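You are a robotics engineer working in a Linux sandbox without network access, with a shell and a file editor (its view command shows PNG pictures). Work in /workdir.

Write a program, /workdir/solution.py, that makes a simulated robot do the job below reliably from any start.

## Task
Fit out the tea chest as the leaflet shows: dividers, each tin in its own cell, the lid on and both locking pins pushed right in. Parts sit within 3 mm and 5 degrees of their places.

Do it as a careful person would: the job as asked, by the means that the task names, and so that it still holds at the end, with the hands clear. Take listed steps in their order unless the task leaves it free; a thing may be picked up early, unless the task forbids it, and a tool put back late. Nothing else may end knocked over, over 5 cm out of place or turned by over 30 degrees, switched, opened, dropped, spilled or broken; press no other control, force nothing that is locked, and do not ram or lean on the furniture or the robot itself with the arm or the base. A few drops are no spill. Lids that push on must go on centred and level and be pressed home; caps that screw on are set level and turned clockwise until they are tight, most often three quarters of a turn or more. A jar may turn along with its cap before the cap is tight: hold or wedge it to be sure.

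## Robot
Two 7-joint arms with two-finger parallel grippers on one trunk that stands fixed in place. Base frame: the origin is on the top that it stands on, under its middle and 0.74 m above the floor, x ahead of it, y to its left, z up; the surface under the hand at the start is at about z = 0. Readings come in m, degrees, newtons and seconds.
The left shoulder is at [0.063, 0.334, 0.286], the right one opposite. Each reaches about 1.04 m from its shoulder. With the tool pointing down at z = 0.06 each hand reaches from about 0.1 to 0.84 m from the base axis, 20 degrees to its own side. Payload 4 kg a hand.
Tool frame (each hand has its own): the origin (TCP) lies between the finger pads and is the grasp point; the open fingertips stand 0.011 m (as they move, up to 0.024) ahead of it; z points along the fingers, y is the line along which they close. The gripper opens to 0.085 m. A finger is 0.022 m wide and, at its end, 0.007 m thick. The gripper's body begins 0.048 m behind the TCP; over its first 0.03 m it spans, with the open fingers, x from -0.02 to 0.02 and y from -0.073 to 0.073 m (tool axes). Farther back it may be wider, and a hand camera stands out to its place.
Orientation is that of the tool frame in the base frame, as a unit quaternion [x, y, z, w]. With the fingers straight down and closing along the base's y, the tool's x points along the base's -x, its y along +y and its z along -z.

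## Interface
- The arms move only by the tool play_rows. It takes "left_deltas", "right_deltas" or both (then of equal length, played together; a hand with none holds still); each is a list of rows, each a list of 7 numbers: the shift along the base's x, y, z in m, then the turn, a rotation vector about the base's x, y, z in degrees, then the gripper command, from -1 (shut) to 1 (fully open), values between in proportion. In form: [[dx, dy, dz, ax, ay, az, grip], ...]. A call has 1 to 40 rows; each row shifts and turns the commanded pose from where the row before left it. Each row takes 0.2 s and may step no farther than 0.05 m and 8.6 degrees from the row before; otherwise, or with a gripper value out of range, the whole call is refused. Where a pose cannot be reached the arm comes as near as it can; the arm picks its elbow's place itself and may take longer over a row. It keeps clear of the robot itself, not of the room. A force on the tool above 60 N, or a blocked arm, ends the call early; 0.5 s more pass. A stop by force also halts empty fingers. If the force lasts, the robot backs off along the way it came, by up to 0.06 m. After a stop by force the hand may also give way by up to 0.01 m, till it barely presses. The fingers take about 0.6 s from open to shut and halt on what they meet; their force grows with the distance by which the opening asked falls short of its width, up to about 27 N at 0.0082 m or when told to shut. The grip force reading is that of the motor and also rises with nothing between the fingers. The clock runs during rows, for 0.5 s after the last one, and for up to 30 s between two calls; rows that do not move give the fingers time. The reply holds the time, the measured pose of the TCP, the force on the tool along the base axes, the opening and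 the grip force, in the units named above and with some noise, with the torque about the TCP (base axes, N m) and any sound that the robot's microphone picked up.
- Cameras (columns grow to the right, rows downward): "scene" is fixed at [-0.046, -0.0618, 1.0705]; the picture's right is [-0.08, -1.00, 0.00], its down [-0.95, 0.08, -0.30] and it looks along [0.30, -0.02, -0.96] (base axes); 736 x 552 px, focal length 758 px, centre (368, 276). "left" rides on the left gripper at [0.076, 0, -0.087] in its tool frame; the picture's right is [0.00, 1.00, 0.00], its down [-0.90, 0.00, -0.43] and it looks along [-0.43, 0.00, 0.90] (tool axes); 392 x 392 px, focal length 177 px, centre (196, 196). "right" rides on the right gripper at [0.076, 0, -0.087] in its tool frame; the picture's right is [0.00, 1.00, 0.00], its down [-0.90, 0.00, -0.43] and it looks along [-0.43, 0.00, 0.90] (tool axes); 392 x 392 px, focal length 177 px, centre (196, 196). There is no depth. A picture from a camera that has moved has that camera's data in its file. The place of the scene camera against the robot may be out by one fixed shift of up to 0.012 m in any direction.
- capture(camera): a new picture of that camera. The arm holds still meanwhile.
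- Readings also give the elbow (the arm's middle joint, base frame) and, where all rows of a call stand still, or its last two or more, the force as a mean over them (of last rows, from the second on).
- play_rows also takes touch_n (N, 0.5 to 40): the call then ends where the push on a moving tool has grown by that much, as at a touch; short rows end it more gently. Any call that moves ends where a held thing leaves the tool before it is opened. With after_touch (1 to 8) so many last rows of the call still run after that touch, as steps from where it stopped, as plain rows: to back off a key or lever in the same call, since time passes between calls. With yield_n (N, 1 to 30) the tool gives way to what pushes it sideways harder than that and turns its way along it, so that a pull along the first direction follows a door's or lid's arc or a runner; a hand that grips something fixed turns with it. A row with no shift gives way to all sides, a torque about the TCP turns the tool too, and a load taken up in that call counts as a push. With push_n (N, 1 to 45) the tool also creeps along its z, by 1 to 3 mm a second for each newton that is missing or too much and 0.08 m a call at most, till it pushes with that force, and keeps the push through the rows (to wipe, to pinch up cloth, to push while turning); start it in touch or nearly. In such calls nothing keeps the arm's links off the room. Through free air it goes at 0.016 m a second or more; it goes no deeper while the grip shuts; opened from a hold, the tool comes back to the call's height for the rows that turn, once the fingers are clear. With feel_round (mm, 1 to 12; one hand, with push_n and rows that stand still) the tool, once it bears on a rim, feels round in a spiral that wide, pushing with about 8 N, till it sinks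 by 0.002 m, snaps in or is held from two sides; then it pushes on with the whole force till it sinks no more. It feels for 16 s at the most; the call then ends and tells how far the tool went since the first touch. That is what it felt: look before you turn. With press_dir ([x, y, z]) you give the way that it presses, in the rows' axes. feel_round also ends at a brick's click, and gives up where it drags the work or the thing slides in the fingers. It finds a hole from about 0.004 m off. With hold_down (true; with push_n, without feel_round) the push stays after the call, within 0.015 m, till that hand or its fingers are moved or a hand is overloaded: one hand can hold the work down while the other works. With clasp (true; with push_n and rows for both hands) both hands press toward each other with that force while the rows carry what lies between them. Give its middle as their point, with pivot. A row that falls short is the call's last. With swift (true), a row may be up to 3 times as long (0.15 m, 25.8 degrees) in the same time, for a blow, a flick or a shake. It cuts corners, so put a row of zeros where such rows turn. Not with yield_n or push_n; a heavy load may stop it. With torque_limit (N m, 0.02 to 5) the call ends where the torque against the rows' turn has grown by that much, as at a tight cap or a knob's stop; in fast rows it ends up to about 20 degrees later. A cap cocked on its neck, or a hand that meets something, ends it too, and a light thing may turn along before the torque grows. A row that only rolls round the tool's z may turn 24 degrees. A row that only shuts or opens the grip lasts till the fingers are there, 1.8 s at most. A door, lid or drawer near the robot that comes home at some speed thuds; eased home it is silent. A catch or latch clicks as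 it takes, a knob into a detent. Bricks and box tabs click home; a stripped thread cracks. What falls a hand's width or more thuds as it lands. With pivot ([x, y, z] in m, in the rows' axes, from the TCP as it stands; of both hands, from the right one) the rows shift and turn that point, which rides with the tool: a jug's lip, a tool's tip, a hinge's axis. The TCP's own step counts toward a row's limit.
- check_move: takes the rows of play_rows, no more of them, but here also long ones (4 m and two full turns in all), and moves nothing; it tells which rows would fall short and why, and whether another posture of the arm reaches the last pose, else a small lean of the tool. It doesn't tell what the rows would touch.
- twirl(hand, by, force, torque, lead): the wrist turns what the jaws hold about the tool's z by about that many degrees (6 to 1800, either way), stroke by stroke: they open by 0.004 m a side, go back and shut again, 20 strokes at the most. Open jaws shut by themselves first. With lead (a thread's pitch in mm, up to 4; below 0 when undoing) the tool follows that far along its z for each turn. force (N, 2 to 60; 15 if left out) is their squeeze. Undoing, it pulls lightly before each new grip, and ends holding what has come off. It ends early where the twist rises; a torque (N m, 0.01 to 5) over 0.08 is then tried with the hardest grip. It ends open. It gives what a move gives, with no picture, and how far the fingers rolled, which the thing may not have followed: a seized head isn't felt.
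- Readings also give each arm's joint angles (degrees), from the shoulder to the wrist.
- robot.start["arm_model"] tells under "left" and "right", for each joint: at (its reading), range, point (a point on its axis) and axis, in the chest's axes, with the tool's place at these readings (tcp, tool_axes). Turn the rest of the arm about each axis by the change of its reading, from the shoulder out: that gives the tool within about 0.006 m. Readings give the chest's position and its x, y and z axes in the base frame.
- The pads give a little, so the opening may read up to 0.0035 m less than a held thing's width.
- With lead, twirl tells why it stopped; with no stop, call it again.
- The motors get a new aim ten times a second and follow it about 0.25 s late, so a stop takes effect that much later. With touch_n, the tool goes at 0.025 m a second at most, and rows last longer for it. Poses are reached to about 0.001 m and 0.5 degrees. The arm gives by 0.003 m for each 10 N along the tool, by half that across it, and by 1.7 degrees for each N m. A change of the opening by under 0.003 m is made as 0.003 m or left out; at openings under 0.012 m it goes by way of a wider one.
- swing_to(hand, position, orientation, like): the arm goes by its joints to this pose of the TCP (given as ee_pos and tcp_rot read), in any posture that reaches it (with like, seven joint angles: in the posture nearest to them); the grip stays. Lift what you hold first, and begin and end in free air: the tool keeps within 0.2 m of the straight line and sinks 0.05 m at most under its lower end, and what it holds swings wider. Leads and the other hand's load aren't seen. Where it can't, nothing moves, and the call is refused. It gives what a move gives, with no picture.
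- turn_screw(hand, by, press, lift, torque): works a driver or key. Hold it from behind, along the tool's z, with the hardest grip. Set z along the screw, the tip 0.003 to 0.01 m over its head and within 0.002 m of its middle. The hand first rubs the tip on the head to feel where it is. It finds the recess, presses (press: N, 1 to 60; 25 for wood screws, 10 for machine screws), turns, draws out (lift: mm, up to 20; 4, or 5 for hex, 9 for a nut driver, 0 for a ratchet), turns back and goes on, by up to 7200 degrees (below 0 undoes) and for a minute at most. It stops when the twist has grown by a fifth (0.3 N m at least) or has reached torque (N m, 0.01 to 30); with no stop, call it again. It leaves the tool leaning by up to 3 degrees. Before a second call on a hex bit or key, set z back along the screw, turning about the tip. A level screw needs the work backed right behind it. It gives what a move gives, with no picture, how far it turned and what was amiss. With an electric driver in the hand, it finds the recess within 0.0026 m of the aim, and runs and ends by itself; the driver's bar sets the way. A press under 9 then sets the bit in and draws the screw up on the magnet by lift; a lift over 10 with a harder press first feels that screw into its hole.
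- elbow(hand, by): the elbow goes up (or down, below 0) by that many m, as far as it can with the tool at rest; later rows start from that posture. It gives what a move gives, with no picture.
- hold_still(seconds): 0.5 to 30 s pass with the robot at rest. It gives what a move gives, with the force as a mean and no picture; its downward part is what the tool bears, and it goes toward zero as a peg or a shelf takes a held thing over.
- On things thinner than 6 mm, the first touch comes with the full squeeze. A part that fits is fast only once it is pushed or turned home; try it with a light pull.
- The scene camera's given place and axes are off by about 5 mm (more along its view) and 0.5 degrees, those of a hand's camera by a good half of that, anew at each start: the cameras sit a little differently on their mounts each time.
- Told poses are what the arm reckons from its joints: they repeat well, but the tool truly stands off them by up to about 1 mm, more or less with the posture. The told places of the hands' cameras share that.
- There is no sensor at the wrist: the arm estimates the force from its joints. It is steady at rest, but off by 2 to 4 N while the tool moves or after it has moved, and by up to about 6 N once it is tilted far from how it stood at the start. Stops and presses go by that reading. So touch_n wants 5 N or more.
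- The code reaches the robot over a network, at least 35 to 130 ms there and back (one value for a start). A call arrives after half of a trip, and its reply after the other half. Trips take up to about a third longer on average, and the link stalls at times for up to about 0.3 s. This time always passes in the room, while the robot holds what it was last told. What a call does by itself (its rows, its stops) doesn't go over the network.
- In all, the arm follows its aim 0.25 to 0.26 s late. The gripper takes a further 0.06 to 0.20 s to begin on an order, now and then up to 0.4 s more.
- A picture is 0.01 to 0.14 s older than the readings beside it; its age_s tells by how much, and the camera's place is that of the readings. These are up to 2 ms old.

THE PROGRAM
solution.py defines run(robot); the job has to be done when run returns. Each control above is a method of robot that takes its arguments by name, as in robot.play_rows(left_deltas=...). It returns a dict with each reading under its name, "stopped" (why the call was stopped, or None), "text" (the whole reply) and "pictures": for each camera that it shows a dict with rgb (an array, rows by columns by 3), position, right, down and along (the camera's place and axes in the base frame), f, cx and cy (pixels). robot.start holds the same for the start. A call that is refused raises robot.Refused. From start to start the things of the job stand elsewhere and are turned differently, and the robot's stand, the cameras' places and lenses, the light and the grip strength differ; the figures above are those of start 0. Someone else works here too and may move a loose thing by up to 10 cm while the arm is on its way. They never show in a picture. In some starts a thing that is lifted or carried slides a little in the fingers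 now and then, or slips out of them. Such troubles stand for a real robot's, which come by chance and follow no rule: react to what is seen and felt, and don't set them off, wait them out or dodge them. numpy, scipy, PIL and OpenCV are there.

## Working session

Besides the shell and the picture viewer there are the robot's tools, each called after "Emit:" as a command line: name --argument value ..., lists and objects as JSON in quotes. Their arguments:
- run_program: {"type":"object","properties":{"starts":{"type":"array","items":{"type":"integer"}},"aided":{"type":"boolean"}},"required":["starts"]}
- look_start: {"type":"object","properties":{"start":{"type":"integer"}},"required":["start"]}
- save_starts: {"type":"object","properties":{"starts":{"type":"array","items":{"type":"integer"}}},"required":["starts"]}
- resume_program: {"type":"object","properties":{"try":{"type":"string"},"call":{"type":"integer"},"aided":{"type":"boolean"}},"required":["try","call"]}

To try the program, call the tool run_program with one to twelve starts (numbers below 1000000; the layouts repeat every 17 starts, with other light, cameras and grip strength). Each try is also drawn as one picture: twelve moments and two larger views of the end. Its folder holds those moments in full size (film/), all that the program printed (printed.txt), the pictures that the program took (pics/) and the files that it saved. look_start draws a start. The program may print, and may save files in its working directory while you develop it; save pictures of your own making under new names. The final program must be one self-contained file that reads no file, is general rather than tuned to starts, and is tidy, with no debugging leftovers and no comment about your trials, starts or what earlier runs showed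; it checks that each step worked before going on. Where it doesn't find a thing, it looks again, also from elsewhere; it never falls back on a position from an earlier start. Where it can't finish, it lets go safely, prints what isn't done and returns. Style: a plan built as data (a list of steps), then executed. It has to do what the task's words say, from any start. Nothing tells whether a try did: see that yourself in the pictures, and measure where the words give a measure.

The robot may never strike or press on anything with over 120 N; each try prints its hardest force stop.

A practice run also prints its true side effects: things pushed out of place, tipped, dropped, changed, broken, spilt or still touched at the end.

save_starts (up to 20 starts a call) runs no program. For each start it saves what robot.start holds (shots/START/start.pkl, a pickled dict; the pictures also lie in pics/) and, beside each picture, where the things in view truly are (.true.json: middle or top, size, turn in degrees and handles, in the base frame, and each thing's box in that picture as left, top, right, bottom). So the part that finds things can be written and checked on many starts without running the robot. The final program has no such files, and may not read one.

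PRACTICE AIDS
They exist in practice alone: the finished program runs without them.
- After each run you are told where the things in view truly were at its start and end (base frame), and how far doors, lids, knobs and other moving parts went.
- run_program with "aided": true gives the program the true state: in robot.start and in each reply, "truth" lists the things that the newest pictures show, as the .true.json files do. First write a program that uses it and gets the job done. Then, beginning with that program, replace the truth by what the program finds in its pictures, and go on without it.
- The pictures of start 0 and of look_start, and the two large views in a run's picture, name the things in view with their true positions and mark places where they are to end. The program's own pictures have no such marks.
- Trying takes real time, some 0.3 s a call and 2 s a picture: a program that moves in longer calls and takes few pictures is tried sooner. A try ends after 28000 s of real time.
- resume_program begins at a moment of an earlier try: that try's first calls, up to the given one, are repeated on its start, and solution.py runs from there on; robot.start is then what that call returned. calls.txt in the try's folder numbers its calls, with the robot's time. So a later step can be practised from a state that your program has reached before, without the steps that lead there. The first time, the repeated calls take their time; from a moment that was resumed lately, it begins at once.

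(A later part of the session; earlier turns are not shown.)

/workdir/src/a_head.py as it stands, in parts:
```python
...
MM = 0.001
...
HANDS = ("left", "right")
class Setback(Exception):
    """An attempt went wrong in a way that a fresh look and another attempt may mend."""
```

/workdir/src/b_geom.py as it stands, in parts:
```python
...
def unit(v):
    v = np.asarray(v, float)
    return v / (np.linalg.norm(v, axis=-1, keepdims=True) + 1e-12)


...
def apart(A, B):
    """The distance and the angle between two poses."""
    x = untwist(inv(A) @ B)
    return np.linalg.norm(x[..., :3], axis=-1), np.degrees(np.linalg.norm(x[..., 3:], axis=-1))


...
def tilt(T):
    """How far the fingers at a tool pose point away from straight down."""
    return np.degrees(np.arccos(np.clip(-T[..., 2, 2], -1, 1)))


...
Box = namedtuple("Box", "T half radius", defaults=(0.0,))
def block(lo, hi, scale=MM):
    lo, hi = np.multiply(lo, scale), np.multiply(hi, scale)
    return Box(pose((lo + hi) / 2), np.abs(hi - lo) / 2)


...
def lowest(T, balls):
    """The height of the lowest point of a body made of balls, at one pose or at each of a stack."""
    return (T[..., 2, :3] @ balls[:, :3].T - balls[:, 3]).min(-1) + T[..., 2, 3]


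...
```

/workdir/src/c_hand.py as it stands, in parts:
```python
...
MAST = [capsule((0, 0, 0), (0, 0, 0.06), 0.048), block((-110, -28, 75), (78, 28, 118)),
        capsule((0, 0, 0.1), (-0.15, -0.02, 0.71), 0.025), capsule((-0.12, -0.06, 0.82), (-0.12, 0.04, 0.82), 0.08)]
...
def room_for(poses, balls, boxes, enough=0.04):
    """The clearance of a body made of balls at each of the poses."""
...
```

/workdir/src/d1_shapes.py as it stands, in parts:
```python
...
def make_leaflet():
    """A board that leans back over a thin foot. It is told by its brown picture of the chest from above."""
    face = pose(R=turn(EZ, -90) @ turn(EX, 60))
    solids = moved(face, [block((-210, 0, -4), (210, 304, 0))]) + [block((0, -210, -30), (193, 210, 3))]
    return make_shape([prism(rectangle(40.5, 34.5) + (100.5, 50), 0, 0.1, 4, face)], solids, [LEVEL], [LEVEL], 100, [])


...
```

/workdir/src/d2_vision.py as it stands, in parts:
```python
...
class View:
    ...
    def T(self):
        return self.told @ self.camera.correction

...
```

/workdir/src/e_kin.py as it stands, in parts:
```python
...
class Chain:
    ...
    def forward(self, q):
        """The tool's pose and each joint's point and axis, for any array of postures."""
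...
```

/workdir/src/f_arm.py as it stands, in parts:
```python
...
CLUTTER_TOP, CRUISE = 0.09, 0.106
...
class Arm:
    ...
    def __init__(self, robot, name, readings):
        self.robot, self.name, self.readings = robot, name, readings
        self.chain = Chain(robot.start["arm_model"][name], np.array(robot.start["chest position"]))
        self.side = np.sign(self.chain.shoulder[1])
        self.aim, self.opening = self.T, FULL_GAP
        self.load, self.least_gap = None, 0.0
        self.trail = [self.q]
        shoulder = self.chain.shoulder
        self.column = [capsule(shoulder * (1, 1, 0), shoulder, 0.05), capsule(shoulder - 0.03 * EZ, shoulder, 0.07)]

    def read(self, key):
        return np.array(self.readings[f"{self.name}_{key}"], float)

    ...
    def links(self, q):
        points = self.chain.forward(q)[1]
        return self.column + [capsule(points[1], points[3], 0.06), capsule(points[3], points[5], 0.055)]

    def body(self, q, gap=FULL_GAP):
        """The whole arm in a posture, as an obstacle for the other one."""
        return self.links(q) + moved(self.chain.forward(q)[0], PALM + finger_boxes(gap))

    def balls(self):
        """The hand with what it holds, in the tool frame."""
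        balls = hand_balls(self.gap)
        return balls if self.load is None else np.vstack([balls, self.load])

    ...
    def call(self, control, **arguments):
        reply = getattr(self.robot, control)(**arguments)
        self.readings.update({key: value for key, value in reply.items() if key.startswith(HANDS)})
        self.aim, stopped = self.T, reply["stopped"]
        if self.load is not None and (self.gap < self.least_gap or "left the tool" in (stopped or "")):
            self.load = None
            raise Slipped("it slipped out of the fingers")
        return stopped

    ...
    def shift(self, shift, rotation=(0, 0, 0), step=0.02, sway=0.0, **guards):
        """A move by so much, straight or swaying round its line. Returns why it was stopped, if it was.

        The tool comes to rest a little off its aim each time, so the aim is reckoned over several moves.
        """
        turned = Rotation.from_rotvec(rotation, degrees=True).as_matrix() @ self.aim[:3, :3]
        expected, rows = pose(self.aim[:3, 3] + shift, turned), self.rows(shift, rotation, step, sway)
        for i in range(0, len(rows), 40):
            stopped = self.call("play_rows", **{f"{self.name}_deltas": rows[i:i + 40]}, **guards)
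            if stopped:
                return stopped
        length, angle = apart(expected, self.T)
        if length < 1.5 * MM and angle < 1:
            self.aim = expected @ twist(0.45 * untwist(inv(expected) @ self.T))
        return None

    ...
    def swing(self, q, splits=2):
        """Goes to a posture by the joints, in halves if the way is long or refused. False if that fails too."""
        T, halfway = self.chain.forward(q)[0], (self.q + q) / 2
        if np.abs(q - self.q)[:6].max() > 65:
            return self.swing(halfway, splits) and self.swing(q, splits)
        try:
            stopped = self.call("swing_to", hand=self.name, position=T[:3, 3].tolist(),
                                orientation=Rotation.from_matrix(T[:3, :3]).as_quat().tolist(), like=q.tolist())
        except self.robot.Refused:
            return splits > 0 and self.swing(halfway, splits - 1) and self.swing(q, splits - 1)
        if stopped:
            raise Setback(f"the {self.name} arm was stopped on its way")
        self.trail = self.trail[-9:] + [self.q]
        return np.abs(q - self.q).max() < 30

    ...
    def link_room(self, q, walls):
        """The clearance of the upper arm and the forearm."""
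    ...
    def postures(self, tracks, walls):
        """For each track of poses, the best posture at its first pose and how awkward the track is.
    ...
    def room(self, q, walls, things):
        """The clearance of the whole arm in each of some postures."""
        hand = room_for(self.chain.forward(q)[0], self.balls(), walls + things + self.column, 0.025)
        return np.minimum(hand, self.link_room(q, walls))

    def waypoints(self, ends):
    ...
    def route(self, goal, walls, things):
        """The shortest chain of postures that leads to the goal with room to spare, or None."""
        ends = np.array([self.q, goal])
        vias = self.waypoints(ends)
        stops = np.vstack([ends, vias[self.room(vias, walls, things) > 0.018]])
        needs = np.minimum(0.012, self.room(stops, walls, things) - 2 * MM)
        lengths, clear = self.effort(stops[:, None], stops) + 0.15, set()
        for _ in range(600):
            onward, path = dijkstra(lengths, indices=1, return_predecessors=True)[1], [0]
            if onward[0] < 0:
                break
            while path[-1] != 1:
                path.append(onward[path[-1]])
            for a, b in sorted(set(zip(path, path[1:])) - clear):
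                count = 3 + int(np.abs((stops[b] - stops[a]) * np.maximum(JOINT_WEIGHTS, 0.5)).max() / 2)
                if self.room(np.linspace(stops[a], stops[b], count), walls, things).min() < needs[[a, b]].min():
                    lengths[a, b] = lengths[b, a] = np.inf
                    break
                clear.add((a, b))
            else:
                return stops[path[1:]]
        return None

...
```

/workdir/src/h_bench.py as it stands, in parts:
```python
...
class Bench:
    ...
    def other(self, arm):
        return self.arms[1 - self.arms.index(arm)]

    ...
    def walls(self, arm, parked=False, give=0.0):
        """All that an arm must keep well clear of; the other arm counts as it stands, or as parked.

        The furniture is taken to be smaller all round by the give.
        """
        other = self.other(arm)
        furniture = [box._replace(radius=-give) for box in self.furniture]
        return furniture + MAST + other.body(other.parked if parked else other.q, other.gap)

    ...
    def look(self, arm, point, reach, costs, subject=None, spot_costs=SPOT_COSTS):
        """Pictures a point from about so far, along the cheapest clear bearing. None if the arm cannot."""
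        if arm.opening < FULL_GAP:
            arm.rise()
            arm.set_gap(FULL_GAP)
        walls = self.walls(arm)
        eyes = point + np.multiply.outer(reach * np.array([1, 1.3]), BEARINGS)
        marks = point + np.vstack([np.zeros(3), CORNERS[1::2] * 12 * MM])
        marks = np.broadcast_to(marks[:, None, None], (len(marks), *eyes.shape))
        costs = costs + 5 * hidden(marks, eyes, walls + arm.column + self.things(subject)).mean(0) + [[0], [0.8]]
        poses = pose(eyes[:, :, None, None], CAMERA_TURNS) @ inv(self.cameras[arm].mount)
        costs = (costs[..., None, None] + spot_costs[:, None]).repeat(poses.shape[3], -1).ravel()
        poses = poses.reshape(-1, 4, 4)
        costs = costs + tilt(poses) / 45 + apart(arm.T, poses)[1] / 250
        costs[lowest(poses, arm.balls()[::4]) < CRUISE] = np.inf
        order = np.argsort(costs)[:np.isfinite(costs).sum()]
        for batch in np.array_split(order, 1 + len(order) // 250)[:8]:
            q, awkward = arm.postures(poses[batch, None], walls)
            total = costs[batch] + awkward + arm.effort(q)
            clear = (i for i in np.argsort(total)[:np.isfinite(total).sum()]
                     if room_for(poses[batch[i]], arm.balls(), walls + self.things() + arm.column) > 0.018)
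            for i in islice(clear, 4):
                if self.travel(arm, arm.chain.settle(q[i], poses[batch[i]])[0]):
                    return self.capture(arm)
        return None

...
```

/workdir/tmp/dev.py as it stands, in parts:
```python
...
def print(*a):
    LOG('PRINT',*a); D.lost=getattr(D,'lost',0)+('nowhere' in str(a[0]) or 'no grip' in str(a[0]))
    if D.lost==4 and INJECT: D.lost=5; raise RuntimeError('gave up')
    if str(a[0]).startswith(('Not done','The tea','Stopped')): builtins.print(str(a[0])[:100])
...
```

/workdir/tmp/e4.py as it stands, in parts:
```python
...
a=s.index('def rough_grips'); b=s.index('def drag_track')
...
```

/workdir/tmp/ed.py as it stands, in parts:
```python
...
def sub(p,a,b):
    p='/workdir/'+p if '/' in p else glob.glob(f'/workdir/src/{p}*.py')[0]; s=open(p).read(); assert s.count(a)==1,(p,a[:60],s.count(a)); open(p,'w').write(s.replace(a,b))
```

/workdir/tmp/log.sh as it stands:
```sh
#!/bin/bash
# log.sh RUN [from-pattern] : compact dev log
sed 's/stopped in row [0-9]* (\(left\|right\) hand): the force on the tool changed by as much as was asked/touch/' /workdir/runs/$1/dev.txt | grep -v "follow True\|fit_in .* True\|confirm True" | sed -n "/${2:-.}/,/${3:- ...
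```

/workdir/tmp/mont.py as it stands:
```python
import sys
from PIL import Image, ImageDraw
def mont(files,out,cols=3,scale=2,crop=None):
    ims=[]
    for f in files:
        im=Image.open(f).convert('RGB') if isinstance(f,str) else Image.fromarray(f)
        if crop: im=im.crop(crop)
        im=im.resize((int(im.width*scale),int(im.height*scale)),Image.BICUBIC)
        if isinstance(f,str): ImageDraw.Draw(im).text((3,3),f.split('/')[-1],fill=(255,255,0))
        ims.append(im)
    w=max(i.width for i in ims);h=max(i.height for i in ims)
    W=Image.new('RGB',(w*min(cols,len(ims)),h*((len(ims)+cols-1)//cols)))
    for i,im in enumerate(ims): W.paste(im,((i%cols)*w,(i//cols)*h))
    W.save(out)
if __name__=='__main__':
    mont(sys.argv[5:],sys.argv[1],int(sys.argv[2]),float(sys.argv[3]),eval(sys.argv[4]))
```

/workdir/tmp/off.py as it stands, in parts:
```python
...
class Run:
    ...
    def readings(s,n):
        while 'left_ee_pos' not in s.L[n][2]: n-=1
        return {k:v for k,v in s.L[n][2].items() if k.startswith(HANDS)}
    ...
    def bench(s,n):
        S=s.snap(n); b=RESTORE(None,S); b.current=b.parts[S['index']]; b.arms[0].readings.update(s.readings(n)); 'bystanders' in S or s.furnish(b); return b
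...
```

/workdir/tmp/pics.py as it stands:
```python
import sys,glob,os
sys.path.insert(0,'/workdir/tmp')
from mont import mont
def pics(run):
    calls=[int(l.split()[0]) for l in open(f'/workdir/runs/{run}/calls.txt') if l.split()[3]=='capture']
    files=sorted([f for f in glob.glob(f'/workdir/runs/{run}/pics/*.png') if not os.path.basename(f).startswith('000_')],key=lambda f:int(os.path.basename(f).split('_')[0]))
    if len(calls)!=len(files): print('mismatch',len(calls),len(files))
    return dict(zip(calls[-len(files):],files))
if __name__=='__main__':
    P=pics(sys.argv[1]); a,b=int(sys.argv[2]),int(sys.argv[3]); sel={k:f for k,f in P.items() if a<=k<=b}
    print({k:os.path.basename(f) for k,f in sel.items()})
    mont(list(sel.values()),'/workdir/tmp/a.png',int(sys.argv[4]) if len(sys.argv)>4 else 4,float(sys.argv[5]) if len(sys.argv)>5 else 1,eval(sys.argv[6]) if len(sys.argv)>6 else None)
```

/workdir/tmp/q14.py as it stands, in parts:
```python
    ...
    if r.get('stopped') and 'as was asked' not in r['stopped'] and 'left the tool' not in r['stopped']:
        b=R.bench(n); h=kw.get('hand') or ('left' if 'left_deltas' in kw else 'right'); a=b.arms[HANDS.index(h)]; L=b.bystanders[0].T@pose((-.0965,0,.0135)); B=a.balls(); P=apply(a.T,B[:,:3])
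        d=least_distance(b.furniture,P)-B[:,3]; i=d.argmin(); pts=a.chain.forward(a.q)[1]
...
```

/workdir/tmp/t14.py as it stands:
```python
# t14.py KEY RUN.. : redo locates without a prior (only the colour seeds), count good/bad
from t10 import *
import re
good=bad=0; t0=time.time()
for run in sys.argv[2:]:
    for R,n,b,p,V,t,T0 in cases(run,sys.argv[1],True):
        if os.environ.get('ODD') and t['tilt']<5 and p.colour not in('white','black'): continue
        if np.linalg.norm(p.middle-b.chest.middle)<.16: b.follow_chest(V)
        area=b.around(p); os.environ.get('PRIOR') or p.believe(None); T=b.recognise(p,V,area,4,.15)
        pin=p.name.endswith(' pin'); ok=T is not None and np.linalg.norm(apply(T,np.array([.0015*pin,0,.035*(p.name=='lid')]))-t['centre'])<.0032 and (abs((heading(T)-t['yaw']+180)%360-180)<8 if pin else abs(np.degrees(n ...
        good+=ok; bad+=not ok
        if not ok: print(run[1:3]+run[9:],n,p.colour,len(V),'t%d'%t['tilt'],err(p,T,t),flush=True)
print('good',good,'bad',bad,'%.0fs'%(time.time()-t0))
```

```bash
cd /workdir && cut -c1-190 runs/021_start67/dev.txt | sed -n 250,350p
```

```text
[968 1992s c241]   chest moved [-0.5 -0.4] 0.8 10 views
[968 1992s c250]   survey right pin [ 606.6 -385.2    5.9] y4.3 t0.0
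[968 1992s c250]   flat ['[377.3 116.5 -10.6] y-1.7', '[ 332.8 -454.7  -10.6] y0.9']
[972 2017s c252] PRINT right pin: no two views of it agree
[1004 2073s c265]   survey right pin [ 426.1 -186.6   19. ] y95.6 t0.0
[1004 2073s c265]   flat ['[376.6 116.6 -10.6] y-1.7', '[ 333.3 -454.3  -10.6] y1.0']
[1009 2088s c266]   chest moved [-0.9 -0.6] -0.8 2 views
[1038 2143s c272]   chest moved [0.7 0.3] 0.5 10 views
[1038 2143s c280]   survey right pin [ 421.  -228.3   14.4] y107.0 t0.0
[1038 2143s c280]   flat ['[377.  116.1 -10.6] y-1.6', '[ 333.1 -454.3  -10.6] y-179.1']
[1070 2216s c286]   chest moved [ 0.9 -0.3] 0.4 10 views
[1070 2216s c293]   survey right pin [ 535.7 -618.5   19. ] y106.4 t0.0
[1070 2216s c293]   flat ['[377.1 116.7 -10.6] y-1.6', '[ 333.2 -454.9  -10.6] y1.0']
[1072 2227s c293] PRINT right pin: no two views of it agree
[1104 2285s c300]   chest moved [-0.6  0.9] -0.0 10 views
[1104 2285s c308]   survey right pin [ -49.9 -403.8    5.8] y107.0 t0.0
[1104 2285s c308]   flat ['[376.3 116.4 -10.5] y-1.7', '[ 333.7 -454.3  -10.6] y1.1']
[1140 2372s c315]   chest moved [ 0.5 -1.6] -0.0 10 views
[1140 2372s c322]   survey right pin [ 573.3 -500.3    9.7] y33.0 t0.0
[1140 2372s c322]   flat ['[376.9 116.  -10.5] y-1.5', '[ 333.  -454.2  -10.5] y-179.1']
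[1173 2447s c329]   chest moved [-0.1  1. ] 0.0 10 views
[1173 2447s c337]   survey right pin [ 530.9 -552.    14.7] y109.2 t0.0
[1173 2447s c337]   flat ['[377.1 116.6 -10.5] y-1.6', '[ 333.1 -454.5  -10.6] y0.9']
[1175 2459s c338] PRINT right pin: no two views of it agree
[1207 2515s c352]   survey right pin [ 631.9 -485.6   19. ] y-3.4 t0.0
[1207 2515s c352]   flat ['[376.3 116.9 -10.5] y-1.6', '[ 333.  -454.2  -10.6] y0.9']
[1243 2615s c367]   survey right pin [ 341.3 -270.6    4.5] y169.2 t0.0
[1243 2615s c367]   flat ['[377.2 116.2 -10.5] y-1.5', '[ 332.8 -454.6  -10.6] y-179.1']
[1248 2638s c368]   chest moved [1.3 0.1] -0.7 2 views
[1253 2646s c370]   chest moved [-1.9 -0.8] 0.5 2 views
[1253 2646s c371] PRINT right pin: no two views of it agree
[1286 2706s c384]   survey right pin [ 550.8 -386.2    9. ] y165.4 t0.0
[1286 2706s c384]   flat ['[377.1 116.4 -10.5] y-1.5', '[ 333.3 -454.8  -10.6] y0.9']
[1319 2777s c398]   survey right pin [ 255.5 -204.2   19. ] y85.0 t0.0
[1319 2777s c398]   flat ['[376.7 116.7 -10.5] y178.4', '[ 333.1 -454.4  -10.6] y0.9']
[1324 2796s c398]   chest moved [ 1.6 -0.1] -0.1 2 views
[1354 2868s c404]   chest moved [-0.7  0.1] 0.4 10 views
[1354 2868s c411]   survey right pin [ 249.2 -152.9    5.7] y-81.2 t0.0
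[1354 2868s c411]   flat ['[377.  116.5 -10.6] y-1.6', '[ 332.7 -454.4  -10.6] y-179.1']
[1356 2879s c412] PRINT right pin: no two views of it agree
[1361 2887s c412]   chest moved [ 0.1 -2. ] -0.2 2 views
[1389 2942s c418]   chest moved [-0.5  1.9] 0.2 10 views
[1389 2942s c424]   survey right pin [339.2 -74.7  58.9] y83.2 t0.0
[1389 2942s c424]   flat ['[377.1 116.8 -10.6] y-1.6', '[ 333.4 -454.5  -10.6] y1.0']
[1393 2959s c425]   chest moved [ 0.1 -1.5] -0.1 2 views
[1419 3008s c431]   chest moved [0.  1.2] 0.1 10 views
[1419 3008s c438]   survey right pin [ -50.7 -132.2    5.8] y105.0 t0.0
[1419 3008s c438]   flat ['[376.9 116.2 -10.6] y-1.6', '[ 333.1 -454.2  -10.7] y-179.2']
[1456 3094s c452]   survey right pin [ 539.8 -657.7   15.1] y90.3 t0.0
[1456 3094s c452]   flat ['[377.1 116.8 -10.6] y-1.6', '[ 333.  -455.   -10.6] y0.9']
[1458 3105s c453] PRINT right pin: no two views of it agree
[1491 3167s c466]   survey right pin [ -50.  -221.7    5.8] y105.3 t0.0
[1491 3167s c466]   flat ['[376.2 116.7 -10.6] y-1.7', '[ 333.5 -454.2  -10.6] y1.0']
[1527 3259s c482]   survey right pin None
[1527 3259s c482]   flat ['[376.8 116.3 -10.6] y-1.6', '[ 332.8 -454.3  -10.7] y-179.2']
[1527 3259s c482] PRINT right pin: it is nowhere to be seen
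[1551 3318s c494]   survey right pin [ 417.  -274.5   12. ] y-53.8 t90.0
[1551 3318s c494]   flat ['[377.1 116.8 -10.5] y-1.6', '[ 333.2 -454.6  -10.6] y0.9']
[1556 3341s c495]   chest moved [-1.4 -1.9] -0.2 2 views
[1559 3345s c496]   chest moved [0.2 2.4] -0.1 3 views
[1582 3383s c509]   survey right pin [-50.9 103.2   5.9] y-105.3 t0.0
[1582 3383s c509]   flat ['[376.2 116.6 -10.6] y-1.7', '[ 333.7 -454.2  -10.6] y1.0']
[1621 3496s c527]   chest moved [ 0.3 -1.3] -0.1 10 views
[1621 3496s c533]   survey right pin [323.8 -66.5  58.9] y-15.0 t0.0
[1621 3496s c533]   flat ['[377.  116.3 -10.6] y-1.6', '[ 332.8 -454.1  -10.6] y0.8']
[1625 3513s c534]   chest moved [ 0.2 -1.1] -0.1 2 views
[1653 3561s c540]   chest moved [-0.4  2.3] 0.1 10 views
[1653 3561s c547]   survey right pin [ 336.1 -276.6    5.9] y-171.3 t0.0
[1653 3561s c547]   flat ['[377.2 116.5 -10.5] y-1.5', '[ 333.4 -454.7  -10.6] y0.8']
[1655 3572s c548] PRINT right pin: no two views of it agree
[1660 3581s c548]   chest moved [-0.6  0.6] -0.1 2 views
[1687 3624s c555]   chest moved [ 0.7 -1.6] 0.2 10 views
[1687 3624s c561]   survey right pin [-50.5 226.2   5.8] y-108.0 t0.0
[1687 3624s c561]   flat ['[376.1 116.8 -10.5] y-1.6', '[ 333.1 -454.2  -10.6] y0.9']
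[1728 3741s c585]   survey right pin [ 379.9 -280.4    5.9] y7.2 t0.0
[1728 3741s c585]   flat ['[377.2 116.6 -10.6] y178.4', '[ 333.  -454.2  -10.6] y-179.1']
[1733 3763s c586]   chest moved [0.7 0.7] -0.2 2 views
[1736 3768s c587] PRINT right pin: no two views of it agree
[1760 3812s c591]   chest moved [-1.1 -0.5] 0.2 10 views
[1760 3812s c598]   survey right pin [ 575.7 -387.4    8.9] y166.7 t0.0
[1760 3812s c598]   flat ['[377.  116.8 -10.6] y-1.6', '[ 333.6 -454.4  -10.6] y0.9']
[1767 3834s c599]   chest moved [-0.2  1.1] -0.2 2 views
[1798 3889s c606]   chest moved [ 0.2 -1.3] 0.2 10 views
[1798 3889s c613]   survey right pin [666.4 139.2  19. ] y51.7 t0.0
[1798 3889s c613]   flat ['[358.9 131.1 -10.6] y-4.7', '[ 333.2 -454.3  -10.7] y-179.1']
[1802 3907s c614]    stop: stopped (left hand): the force on the tool passed its limit at 80 N (the readings are from after the stop) [633.4 126.1 189.6] F [-4.6, 2.1, 9.4] touch None
[1802 3907s c614] PRINT right pin: the left arm was stopped on its way
[1803 3908s c614]    stop: stopped (left hand): the force on the tool passed its limit at 76 N (the readings are from after the stop) [637.5 122.  191.3] F [-5.5, 1.0, 7.3] touch None
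[1803 3908s c614] PRINT right pin: the left arm was stopped on its way
[1804 3910s c615]    stop: stopped (left hand): the force on the tool passed its limit at 65 N (the readings are from after the stop) [639.6 118.1 190.7] F [-3.8, 1.3, 6.9] touch None
[1804 3910s c615] PRINT right pin: the left arm was stopped on its way
[1805 3911s c615]    stop: stopped (left hand): the force on the tool passed its limit at 60 N (the readings are from after the stop) [640.1 115.3 191.2] F [-3.7, 0.5, 2.6] touch None
[1805 3911s c615] PRINT right pin: the left arm was stopped on its way
[1806 3913s c615]    stop: stopped (left hand): the force on the tool passed its limit at 66 N (the readings are from after the stop) [641.2 113.4 188.3] F [-7.1, 1.6, 7.4] touch None
[1806 3913s c615] PRINT right pin: the left arm was stopped on its way
[1807 3914s c616]    stop: stopped (left hand): the force on the tool passed its limit at 60 N (the readings are from after the stop) [640.8 111.9 186.5] F [-5.5, 2.1, 8.7] touch None
[1807 3914s c616] PRINT right pin: the left arm was stopped on its way
[1844 3994s c622]   chest moved [-2.2 -0.1] -0.7 10 views
[1844 3994s c630]   survey right pin [394.7 -76.8   5.9] y-9.5 t0.0
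[1844 3994s c630]   flat ['[359.4 131.7 -10.6] y-4.7', '[ 333.  -454.5  -10.6] y0.8']
[1850 4026s c631]   chest moved [-0.3 -1.4] -0.2 2 views
```

```bash
cd /workdir/tmp && python pics.py 021_start67 1745 1800 6 0.6 && sed -n '1755,1802p' ../runs/021_start67/calls.txt | cut -c1-150; cat > q15.py <<'EOF'
from off import *
R=Run(sys.argv[1]); lo,hi=map(int,sys.argv[2:4]); b=R.bench(lo)
for n in range(lo,hi):
    name,kw,r=R.L[n]
    if name=='capture': print(n,'cap',kw); continue
    h=kw.get('hand') or ('left' if 'left_deltas' in kw else 'right'); a=b.arms[HANDS.index(h)]
    b.arms[0].readings.update(R.readings(n-1)); q0=a.q; b.arms[0].readings.update(R.readings(n)); q1=a.q
    Q=np.linspace(q0,q1,30); T=a.chain.forward(Q)[0]
    print(n,name,h,'%.1f'%r['time'],(a.T[:3,3]*1000).round(),'F',r[h+'_force'],'handroom %.0f'%(room_for(T,a.balls(),b.furniture,.2).min()*1000),'link %.0f'%(a.link_room(Q,b.furniture).min()*1000),'low %.0f'%(lowest(T,a.balls()).min()*1000),(q1-q0).round(), 'dev',np.abs(q1-np.array(kw.get('like',q1))).max().round())
EOF
python q15.py 021_start67 1755 1803
```

```text
{1746: '1819_left.png', 1748: '1821_left.png', 1752: '1825_right.png', 1754: '1827_right.png', 1756: '1829_right.png', 1758: '1831_right.png', 1760: '1833_right.png', 1762: '1835_right.png', 1765: '1838_right.png', 1767: '1840_right.png', 1769: '1842_right.png', 1771: '1844_right.png', 1773: '1846_right.png', 1777: '1850_left.png', 1779: '1852_left.png', 1781: '1854_left.png', 1783: '1856_left.png', 1785: '1858_left.png', 1789: '1862_right.png', 1791: '1864_right.png', 1793: '1866_right.png', 1795: '1868_right.png', 1798: '1872_right.png'}
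1755 3802.6 s swing_to
1756 3802.6 s capture
1757 3804.7 s swing_to
1758 3804.7 s capture
1759 3812.0 s swing_to
1760 3812.0 s capture
1761 3825.7 s swing_to
1762 3825.8 s capture
1763 3828.0 s swing_to
1764 3830.2 s swing_to
1765 3830.2 s capture
1766 3833.6 s swing_to
1767 3833.6 s capture
1768 3836.5 s swing_to
1769 3836.5 s capture
1770 3840.4 s swing_to
1771 3840.5 s capture
1772 3843.6 s swing_to
1773 3843.7 s capture
1774 3847.7 s swing_to
1775 3850.1 s swing_to
1776 3853.8 s swing_to
1777 3853.9 s capture
1778 3856.1 s swing_to
1779 3856.1 s capture
1780 3858.1 s swing_to
1781 3858.2 s capture
1782 3862.0 s swing_to
1783 3862.1 s capture
1784 3864.8 s swing_to
1785 3864.9 s capture
1786 3867.8 s swing_to
1787 3870.1 s swing_to
1788 3876.3 s swing_to
1789 3876.3 s capture
1790 3879.2 s swing_to
1791 3879.3 s capture
1792 3881.6 s swing_to
1793 3881.7 s capture
1794 3883.7 s swing_to
1795 3883.8 s capture
1796 3886.5 s swing_to
1797 3888.9 s swing_to
1798 3889.0 s capture
1799 3899.1 s swing_to
1800 3901.6 s swing_to
1801 3905.5 s swing_to
1802 3907.0 s swing_to
1755 swing_to right 3802.6 [ 286. -611.  246.] F [4.5, 2.5, -1.0] handroom 50 link 40 low 234 [-19.  -7.   1.  10.   2.  -2.  19.] dev 2.0
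1756 cap {'camera': 'right'}
1757 swing_to right 3804.7 [ 146. -536.  246.] F [4.0, 1.5, 0.0] handroom 50 link 40 low 234 [ -8. -18.   6.  21.   3.  -3.  13.] dev 8.0
1758 cap {'camera': 'right'}
1759 swing_to right 3812.0 [ 203. -294.  237.] F [4.1, -0.3, -0.5] handroom 125 link 40 low 214 [  56.   -4.  -11.    7.   -8.    5. -123.] dev 4.0
1760 cap {'camera': 'right'}
1761 swing_to right 3825.7 [ 542. -389.  127.] F [2.1, 1.3, -0.5] handroom 20 link 40 low 107 [-11.  42.   4. -35.  -6. -19. 107.] dev 0.0
1762 cap {'camera': 'right'}
1763 swing_to right 3828.0 [ 532. -366.  167.] F [4.8, -2.9, -1.5] handroom 20 link 40 low 107 [-11.  -0.   0.   1. -24.  11. -18.] dev 1.0
1764 swing_to right 3830.2 [ 571. -393.  120.] F [4.3, 0.3, -2.7] handroom -2 link 40 low 86 [-12.  12.  -1.   6. -28.  -2.  -8.] dev 0.0
1765 cap {'camera': 'right'}
1766 swing_to right 3833.6 [ 437. -191.  118.] F [3.9, -2.0, -1.9] handroom -2 link 40 low 86 [ 41. -20.   2.  16.  28. -22. -28.] dev 2.0
1767 cap {'camera': 'right'}
1768 swing_to right 3836.5 [ 526. -369.  137.] F [3.1, 2.2, -1.3] handroom 25 link 40 low 103 [-12.   0.   1. -11.  26.  -2. -10.] dev 2.0
1769 cap {'camera': 'right'}
1770 swing_to right 3840.4 [ 526. -426.  125.] F [4.9, -1.1, -1.9] handroom 25 link 33 low 58 [-40.  28.  -3.  -5. -55.  38.  51.] dev 0.0
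1771 cap {'camera': 'right'}
1772 swing_to right 3843.6 [ 605. -421.  130.] F [5.1, -1.9, -2.5] handroom 16 link 33 low 58 [ 19.  -1.   0. -33.  30.   3.  -9.] dev 0.0
1773 cap {'camera': 'right'}
1774 swing_to right 3847.7 [ 609. -526.  765.] F [2.0, 5.4, 0.3] handroom 12 link 40 low 104 [ 14. -51.   2. -10.  44. -31.  32.] dev 4.0
1775 swing_to right 3850.1 [ 471. -328.  891.] F [4.7, 3.6, 0.7] handroom 94 link 40 low 744 [ 14. -15.  -2.  -7.  -9.  13. -31.] dev 1.0
1776 swing_to left 3853.8 [405. -27. 245.] F [3.2, -1.7, 0.0] handroom 129 link 40 low 226 [ 40.  35.  -2.  40.  -6.  -2. -54.] dev 2.0
1777 cap {'camera': 'left'}
1778 swing_to left 3856.1 [427. 195. 249.] F [2.7, 0.0, 0.3] handroom 164 link 40 low 226 [-25.  -8.   2.  10.  -0.   7.  -2.] dev 1.0
1779 cap {'camera': 'left'}
1780 swing_to left 3858.1 [287. 270. 248.] F [4.6, -1.8, -0.5] handroom 200 link 40 low 236 [ -6. -20.   2.  23.   1.  -2.   8.] dev 3.0
1781 cap {'camera': 'left'}
1782 swing_to left 3862.0 [175. 186. 246.] F [3.6, -0.9, -0.5] handroom 200 link 40 low 227 [ 23.  -6.  -6.   6.  -3.   3. -57.] dev 3.0
1783 cap {'camera': 'left'}
1784 swing_to left 3864.8 [147. -47. 248.] F [4.3, -0.8, -0.2] handroom 200 link 40 low 227 [ 39.  21.   2. -23.   4.  -8. -10.] dev 1.0
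1785 cap {'camera': 'left'}
1786 swing_to left 3867.8 [463.  14. 546.] F [1.3, 0.6, 0.3] handroom 200 link 40 low 236 [-31. -12.   6. -28.   2.   2.   0.] dev 5.0
1787 swing_to left 3870.1 [470. 329. 892.] F [4.4, 1.7, 0.1] handroom 172 link 40 low 509 [-41. -11.  -5. -29.   3.   3.  -0.] dev 1.0
1788 swing_to right 3876.3 [ 426. -276.  246.] F [1.3, -0.2, 1.4] handroom 135 link 40 low 234 [11. 28. -2. 50.  6.  7. 77.] dev 2.0
1789 cap {'camera': 'right'}
1790 swing_to right 3879.2 [ 426. -518.  246.] F [2.3, 2.8, 0.3] handroom 149 link 40 low 233 [-33.   3.   2.  -4.   1.  -2.  35.] dev 0.0
1791 cap {'camera': 'right'}
1792 swing_to right 3881.6 [ 286. -593.  247.] F [1.9, 3.3, 1.1] handroom 132 link 40 low 233 [-20. -10.   2.  13.   0.  -6.  21.] dev 2.0
1793 cap {'camera': 'right'}
1794 swing_to right 3883.7 [ 146. -518.  246.] F [3.0, 2.2, 1.0] handroom 132 link 40 low 234 [-14. -21.  -1.  20.   0.  -0.  13.] dev 1.0
1795 cap {'camera': 'right'}
1796 swing_to right 3886.5 [ 223. -401.  238.] F [2.6, 0.5, 0.1] handroom 200 link 40 low 221 [37.  4. -2. -1. -3.  6. -8.] dev 1.0
1797 swing_to right 3888.9 [ 202. -278.  237.] F [1.2, 0.9, 0.3] handroom 200 link 40 low 213 [35.  5. -3. -2. -4.  6. -7.] dev 4.0
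1798 cap {'camera': 'right'}
1799 swing_to right 3899.1 [ 470. -257.  492.] F [4.7, 2.3, -2.5] handroom 200 link 40 low 213 [ -4.  -4.   5. -38.   1.  -6.  -1.] dev 4.0
1800 swing_to right 3901.6 [ 471. -329.  891.] F [3.1, 2.8, -1.2] handroom 184 link 40 low 456 [-10.  -4.  -0. -39.   1.  -5.   0.] dev 2.0
1801 swing_to left 3905.5 [584. 151. 258.] F [3.0, -1.2, 0.3] handroom 46 link 40 low 239 [15. 42. -0. 27. -7.  4. 57.] dev 0.0
1802 swing_to left 3907.0 [633. 126. 190.] F [-4.6, 2.1, 9.4] handroom 40 link 40 low 164 [  0.   6.  -1.   4.  -2. -17.   2.] dev 8.0
```

View /workdir/tmp/a.png

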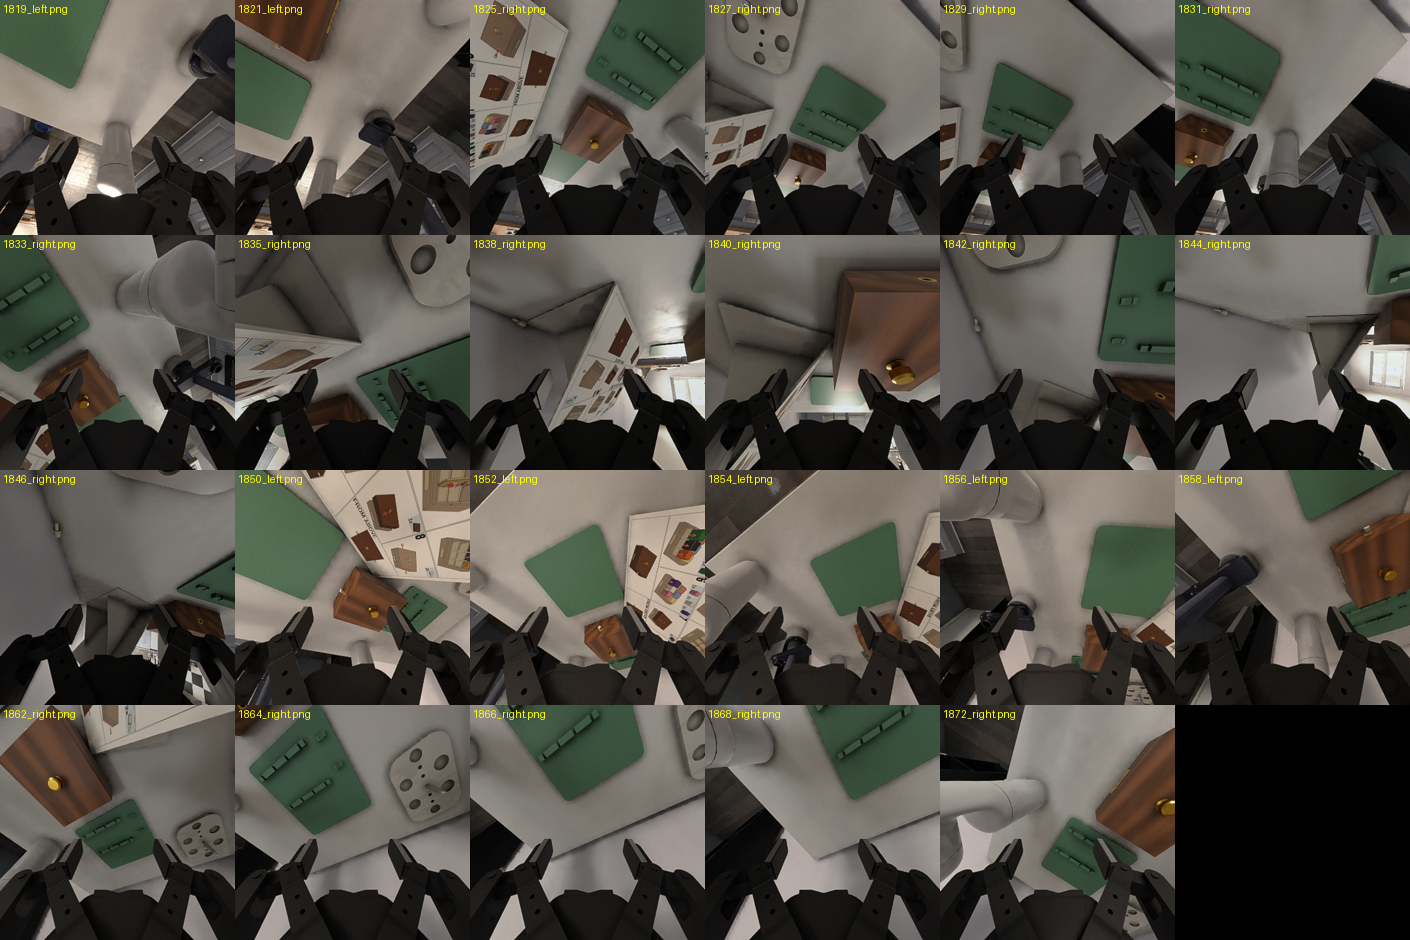

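```bash
cd /workdir/tmp && cat > q16.py <<'EOF'
from off import *
R=Run('021_start67'); b=R.bench(1700); a=b.arms[1]
for n in (1761,1763,1764,1766,1768,1770,1772):
    name,kw,r=R.L[n]; b.arms[0].readings.update(R.readings(n))
    T=a.chain.forward(np.array(kw['like']))[0]
    print(n,np.round(kw['like']),a.q,'cmd',np.round(np.array(kw['position'])*1000),'got',(a.T[:3,3]*1000).round(),'tilt %.0f'%tilt(a.T),'gap',a.gap,'low %.0f'%(lowest(a.T,a.balls())*1000),'low4 %.0f'%(lowest(a.T,a.balls()[::4])*1000),[round(room_for(a.T,a.balls(),[f],.2)*1000) for f in b.furniture], 'cmd room',[round(room_for(T,a.balls(),[f],.2)*1000) for f in b.furniture])
print(R.ref[-10:] and [(n,e[2]['refused'][:150],np.round(e[1].get('like',0))) for n,e in R.ref if 1750<n<1780])
EOF
python q16.py
```

```text
1761 [-13.  36.   0.  93. -12.  53. -10.] [-13.4  35.6   0.1  93.2 -12.4  53.2 -10.1] cmd [ 543. -389.  127.] got [ 542. -389.  127.] tilt 10 gap 0.0848 low 107 low4 113 [94, 200, 20] cmd room [94, 200, 20]
1763 [-24.  36.   1.  94. -36.  65. -28.] [-24.4  35.5   0.4  94.5 -36.1  64.1 -28.5] cmd [ 533. -367.  167.] got [ 532. -366.  167.] tilt 33 gap 0.0848 low 140 low4 144 [130, 196, 35] cmd room [130, 195, 35]
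1764 [-36.  47.   0. 101. -64.  62. -36.] [-36.1  47.4  -0.2 100.8 -64.3  62.5 -36.4] cmd [ 571. -394.  121.] got [ 571. -393.  120.] tilt 54 gap 0.0848 low 86 low4 108 [110, 118, 19] cmd room [109, 119, 19]
1766 [  4.  27.   0. 117. -35.  40. -66.] [  4.7  27.2   1.7 117.  -36.2  40.2 -64.4] cmd [ 437. -192.  118.] got [ 437. -191.  118.] tilt 22 gap 0.0852 low 103 low4 108 [200, 200, 85] cmd room [200, 200, 85]
1768 [ -9.  28.  -0. 106.  -9.  38. -76.] [ -6.9  27.5   2.3 106.2 -10.4  38.4 -74.3] cmd [ 526. -369.  137.] got [ 526. -369.  137.] tilt 10 gap 0.0848 low 117 low4 123 [138, 200, 24] cmd room [138, 200, 24]
1770 [-47.  55.   0. 101. -66.  77. -23.] [-47.3  55.   -0.3 101.3 -65.7  76.5 -23.2] cmd [ 526. -426.  125.] got [ 526. -426.  125.] tilt 68 gap 0.0848 low 58 low4 107 [155, 53, 59] cmd room [155, 52, 60]
1772 [-28.  54.   0.  68. -36.  79. -32.] [-28.3  53.6  -0.2  68.2 -35.3  79.5 -32.1] cmd [ 605. -421.  130.] got [ 605. -421.  130.] tilt 39 gap 0.0848 low 105 low4 109 [54, 112, 29] cmd room [54, 111, 29]
[]
```

```bash
cd /workdir/tmp && cat > q16.py <<'EOF'
from off import *
R=Run('021_start67'); b=R.bench(1755); a=b.arms[1]
for n in (1763,1764,1766):
    b.arms[0].readings.update(R.readings(n-1)); q0=a.q; b.arms[0].readings.update(R.readings(n)); q1=a.q
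    Q=np.linspace(q0,q1,30); T=a.chain.forward(Q)[0]
    print(n,(room_for(T,a.balls(),b.furniture,.2)*1000).round())
    print(n,(room_for(T,a.balls(),b.furniture,.025)*1000).round())
    print(n,np.array([room_for(t,a.balls(),b.furniture,.2)*1000 for t in T]).round())
    print(apart(T[-1],a.T))
EOF
python q16.py
```

```text
1763 [20. 21. 22. 22. 23. 24. 24. 25. 26. 26. 27. 28. 28. 29. 29. 30. 30. 31. 31. 32. 32. 33. 33. 33. 34. 34. 34. 35. 35. 35.]
1763 [20. 21. 22. 22. 23. 24. 24. 25. 25. 25. 25. 25. 25. 25. 25. 25. 25. 25. 25. 25. 25. 25. 25. 25. 25. 25. 25. 25. 25. 25.]
1763 [20. 21. 22. 22. 23. 24. 24. 25. 26. 26. 27. 28. 28. 29. 29. 30. 30. 31. 31. 32. 32. 33. 33. 33. 34. 34. 34. 35. 35. 35.]
(np.float64(4.8838273571660966e-05), np.float64(0.029055871251518747))
1764 [35. 33. 31. 29. 27. 25. 23. 21. 19. 17. 15. 13. 11.  9.  7.  6.  4.  2.  1.  0. -1. -1. -2. -2. -0.  3.  6. 10. 14. 18.]
1764 [25. 25. 25. 25. 25. 25. 23. 21. 19. 17. 15. 13. 11.  9.  7.  6.  4.  2.  1.  0. -1. -1. -2. -2. -0.  3.  6. 10. 14. 18.]
1764 [35. 33. 31. 29. 27. 25. 23. 21. 19. 17. 15. 13. 11.  9.  7.  6.  4.  2.  1.  0. -1. -1. -2. -2. -0.  3.  6. 10. 14. 18.]
(np.float64(0.0011203406045660264), np.float64(0.15974661067487925))
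1766 [18.  7.  0. -2. -2. -2. -2. -2.  0.  4.  7. 11. 15. 18. 22. 26. 30. 34. 39. 43. 47. 51. 55. 60. 64. 68. 72. 76. 81. 85.]
1766 [18.  7.  0. -2. -2. -2. -2. -2.  0.  4.  7. 11. 15. 18. 22. 25. 25. 25. 25. 25. 25. 25. 25. 25. 25. 25. 25. 25. 25. 25.]
1766 [18.  7.  0. -2. -2. -2. -2. -2.  0.  4.  7. 11. 15. 18. 22. 26. 30. 34. 39. 43. 47. 51. 55. 60. 64. 68. 72. 76. 81. 85.]
(np.float64(0.00029492128507867553), np.float64(0.04494024652142461))
```

```bash
cd /workdir/tmp && cat > q17.py <<'EOF'
from off import *
import glob
vals=[]
for d in sorted(glob.glob('/workdir/runs/019_*')+glob.glob('/workdir/runs/02[01]_*')):
    R=Run(os.path.basename(d))
    for n,(name,kw,r) in enumerate(R.L):
        if name!='play_rows': continue
        h='left' if 'left_deltas' in kw else 'right'
        if kw[h+'_deltas'][-1][6]==-1 and r[h+'_finger_gap']>.003:
            vals.append((r[h+'_grip_force'],r[h+'_finger_gap'],os.path.basename(d),n,(r.get('stopped') or '')[:70]))
vals.sort(); print(len(vals))
for v in vals[:25]: print(v)
print(np.percentile([v[0] for v in vals],[1,2,5,50,95]))
EOF
python q17.py; cat ed.py; cat ab14.sh
```

```text
3113
(0.1, 0.0372, '021_start71', 634, 'stopped in row 4 (left hand): the force on the tool passed its limit a')
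(0.2, 0.0116, '019_start56', 686, '')
(1.7, 0.0357, '020_start59', 623, 'stopped in row 5 (left hand): the held thing left the tool; the comman')
(2.1, 0.0224, '019_start56', 532, 'stopped in row 4 (left hand): the held thing left the tool; the comman')
(2.9, 0.0041, '021_start71', 882, 'stopped in row 4 (right hand): the held thing left the tool; the comma')
(16.4, 0.04, '021_start34', 272, '')
(16.6, 0.04, '021_start34', 274, '')
(16.8, 0.04, '021_start34', 228, '')
(16.8, 0.04, '021_start34', 273, '')
(16.9, 0.04, '021_start34', 247, 'stopped in row 14 (left hand): the force on the tool changed by as muc')
(17.0, 0.04, '021_start34', 226, '')
(17.0, 0.04, '021_start34', 227, '')
(17.1, 0.04, '021_start34', 234, '')
(17.1, 0.04, '021_start34', 246, '')
(17.1, 0.04, '021_start34', 280, '')
(17.2, 0.0044, '021_start34', 345, '')
(17.2, 0.0044, '021_start34', 348, '')
(17.6, 0.0044, '021_start34', 108, '')
(17.6, 0.0048, '021_start34', 288, '')
(17.7, 0.0044, '021_start34', 93, '')
(17.7, 0.0044, '021_start34', 295, '')
(17.8, 0.0044, '021_start34', 94, '')
(17.8, 0.0044, '021_start34', 134, '')
(17.8, 0.0044, '021_start34', 296, '')
(17.8, 0.0044, '021_start34', 330, '')
[18.1  20.82 23.6  36.2  43.7 ]
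import glob
def sub(p,a,b):
    p='/workdir/'+p if '/' in p else glob.glob(f'/workdir/src/{p}*.py')[0]; s=open(p).read(); assert s.count(a)==1,(p,a[:60],s.count(a)); open(p,'w').write(s.replace(a,b))
#!/bin/bash
cd /workdir/tmp
A=$(cd ../runs; ls -d 019_* 020_start{18,19,21,24}); B=$(cd ../runs; ls -d 021_* 020_start{26,29,31,59}); (python3 t14.py "$1" $A > a14.txt 2>&1 & python3 t14.py "$1" $B > b14.txt 2>&1; wait); cat a14.txt b14.txt
```

```bash
cd /workdir/tmp && cat span.sh; ./span.sh 019_start56 680 692 | cut -c1-200; python - <<'EOF'
from off import *
R=Run('019_start56')
for n in range(682,692):
    name,kw,r=R.L[n]
    if name=='capture': print(n,'cap'); continue
    h=kw.get('hand') or ('left' if 'left_deltas' in kw else 'right')
    print(n,name,r['time'],r[h+'_ee_pos'],r[h+'_force'],r[h+'_finger_gap'],r[h+'_grip_force'],len(kw.get(h+'_deltas',[])),r.get('stopped'))
EOF
```

```text
#!/bin/bash
# span.sh RUN a b : log lines between call numbers
/workdir/tmp/log.sh $1 | awk -F'[][ ]' -v a=$2 -v b=$3 '$2>=a && $2<=b' | grep -v "  survey .*\(divider\|tin\|lid\)"
[683 1388s c115]    stop: touch [ 443.3 -136.1   40. ] F [1.0, -2.0, 3.6] touch 6
[684 1389s c115]   felt: tips 16.9 nominal 16.2
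[685 1390s c115] grasped gap 11.6 held-nominal [ 0.   0.  -0.3] | truth d=[-0.4  0.8  0.1] y-88.0 t0
[689 1401s c116]   chest moved [ 0.5 -3.1] 0.1 1 views
682 play_rows 1385.9 [0.4426, -0.1362, 0.0459] [0.7, -1.7, 2.8] 0.019 0.0 2 None
683 play_rows 1387.8 [0.4433, -0.1361, 0.04] [1.0, -2.0, 3.6] 0.019 0.0 8 stopped in row 7 (right hand): the force on the tool changed by as much as was asked; the commanded pose now lies on the row's line, as far along as the tool got
684 play_rows 1388.8 [0.4427, -0.1351, 0.041] [0.6, -1.6, 2.1] 0.019 0.1 2 None
685 play_rows 1390.0 [0.4431, -0.1356, 0.0409] [1.2, -1.4, 2.0] 0.0116 42.3 2 None
686 play_rows 1391.6 [0.443, -0.1355, 0.0668] [-0.4, -0.6, 1.0] 0.0116 0.2 5 None
687 play_rows 1393.0 [0.4426, -0.1359, 0.1321] [0.4, -1.0, 0.4] 0.0116 42.9 4 None
688 swing_to 1401.0 [0.3349, 0.2515, 0.1323] [-0.4, -2.2, 3.4] 0.0116 42.3 0 None
689 cap
690 play_rows 1404.4 [0.3346, 0.2487, 0.0703] [1.4, -0.8, 4.1] 0.0116 42.8 4 None
691 cap
```

```bash
cd /workdir/tmp && python - <<'EOF'
from ed import sub
sub('f_','''        if self.load is not None and (self.gap < self.least_gap or "left the tool" in (stopped or "")):
''','''        emptied = stopped and ("left the tool" in stopped or self.read("grip_force") < 1)
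        if self.load is not None and (emptied or self.gap < self.least_gap):
''')
sub('f_','''        self.trail = [self.q]
''','''        self.trail, self.bumps = [self.q], []
''')
sub('f_','''        """Goes to a posture by the joints, in halves if the way is long or refused. False if that fails too."""
        T, halfway = self.chain.forward(q)[0], (self.q + q) / 2
''','''        """Goes to a posture by the joints, in halves if the way is long or refused. False if that fails too.

        Where the arm is stopped, it backs off and keeps away from that place from then on.
        """
        T, start, halfway = self.chain.forward(q)[0], self.T, (self.q + q) / 2
''')
sub('f_','''        if stopped:
            raise Setback(f"the {self.name} arm was stopped on its way")
''','''        if stopped:
            self.bumps.append(Box(self.T, np.zeros(3), 0.02))
            self.shift(0.05 * unit(start[:3, 3] - self.T[:3, 3]), touch_n=15)
            raise Setback(f"the {self.name} arm was stopped on its way")
''')
sub('f_','''        """The clearance of the whole arm in each of some postures."""
        hand = room_for(self.chain.forward(q)[0], self.balls(), walls + things + self.column, 0.025)
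        return np.minimum(hand, self.link_room(q, walls))
''','''        """In each of some postures, the clearance of the hand from the walls and the things, and that of the links."""
        T, balls = self.chain.forward(q)[0], self.balls()
        hand = [room_for(T, balls, boxes, 0.025) for boxes in (walls, self.column, things)]
        return np.c_[(*hand, self.link_room(q, walls))]
''')
sub('f_','''vias[self.room(vias, walls, things) > 0.018]])''','''vias[self.room(vias, walls, things).min(1) > 0.018]])''')
sub('f_','''                if self.room(np.linspace(stops[a], stops[b], count), walls, things).min() < needs[[a, b]].min():
''','''                if (self.room(np.linspace(stops[a], stops[b], count), walls, things) < needs[[a, b]].min(0)).any():
''')
sub('h_','''costs[lowest(poses, arm.balls()[::4]) < CRUISE] = np.inf''','''costs[lowest(poses, arm.balls()) < CRUISE - 4 * MM] = np.inf''')
sub('h_','''        return furniture + MAST + other.body(other.parked if parked else other.q, other.gap)''','''        return furniture + MAST + arm.bumps + other.body(other.parked if parked else other.q, other.gap)''')
sub('d1','''    """A board that leans back over a thin foot. It is told by its brown picture of the chest from above."""''','''    """A board that leans on a prop over a thin foot. It is told by its brown picture of the chest from above."""''')
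sub('d1','''block((-210, 0, -4), (210, 304, 0))''','''block((-210, 0, -60), (210, 304, 0))''')
EOF
grep -n "balls()\[" ../src/*.py; grep -n "\.room(" ../src/*.py *.py | grep -v "^q\|^t"
```

```text
../src/f_arm.py:209:        stops = np.vstack([ends, vias[self.room(vias, walls, things).min(1) > 0.018]])
../src/f_arm.py:210:        needs = np.minimum(0.012, self.room(stops, walls, things) - 2 * MM)
../src/f_arm.py:220:                if (self.room(np.linspace(stops[a], stops[b], count), walls, things) < needs[[a, b]].min(0)).any():
u5.py:10:    Q=np.linspace(a.q,q,8); print(a.room(Q,o.body(o.q)+MAST,[]), a.chain.forward(Q)[0][:,2,3])
u5.py:14:    Q=np.linspace(a.q,q,8); print(a.room(Q,o.body(o.q)+MAST,[]), a.chain.forward(Q)[0][:,2,3])
```

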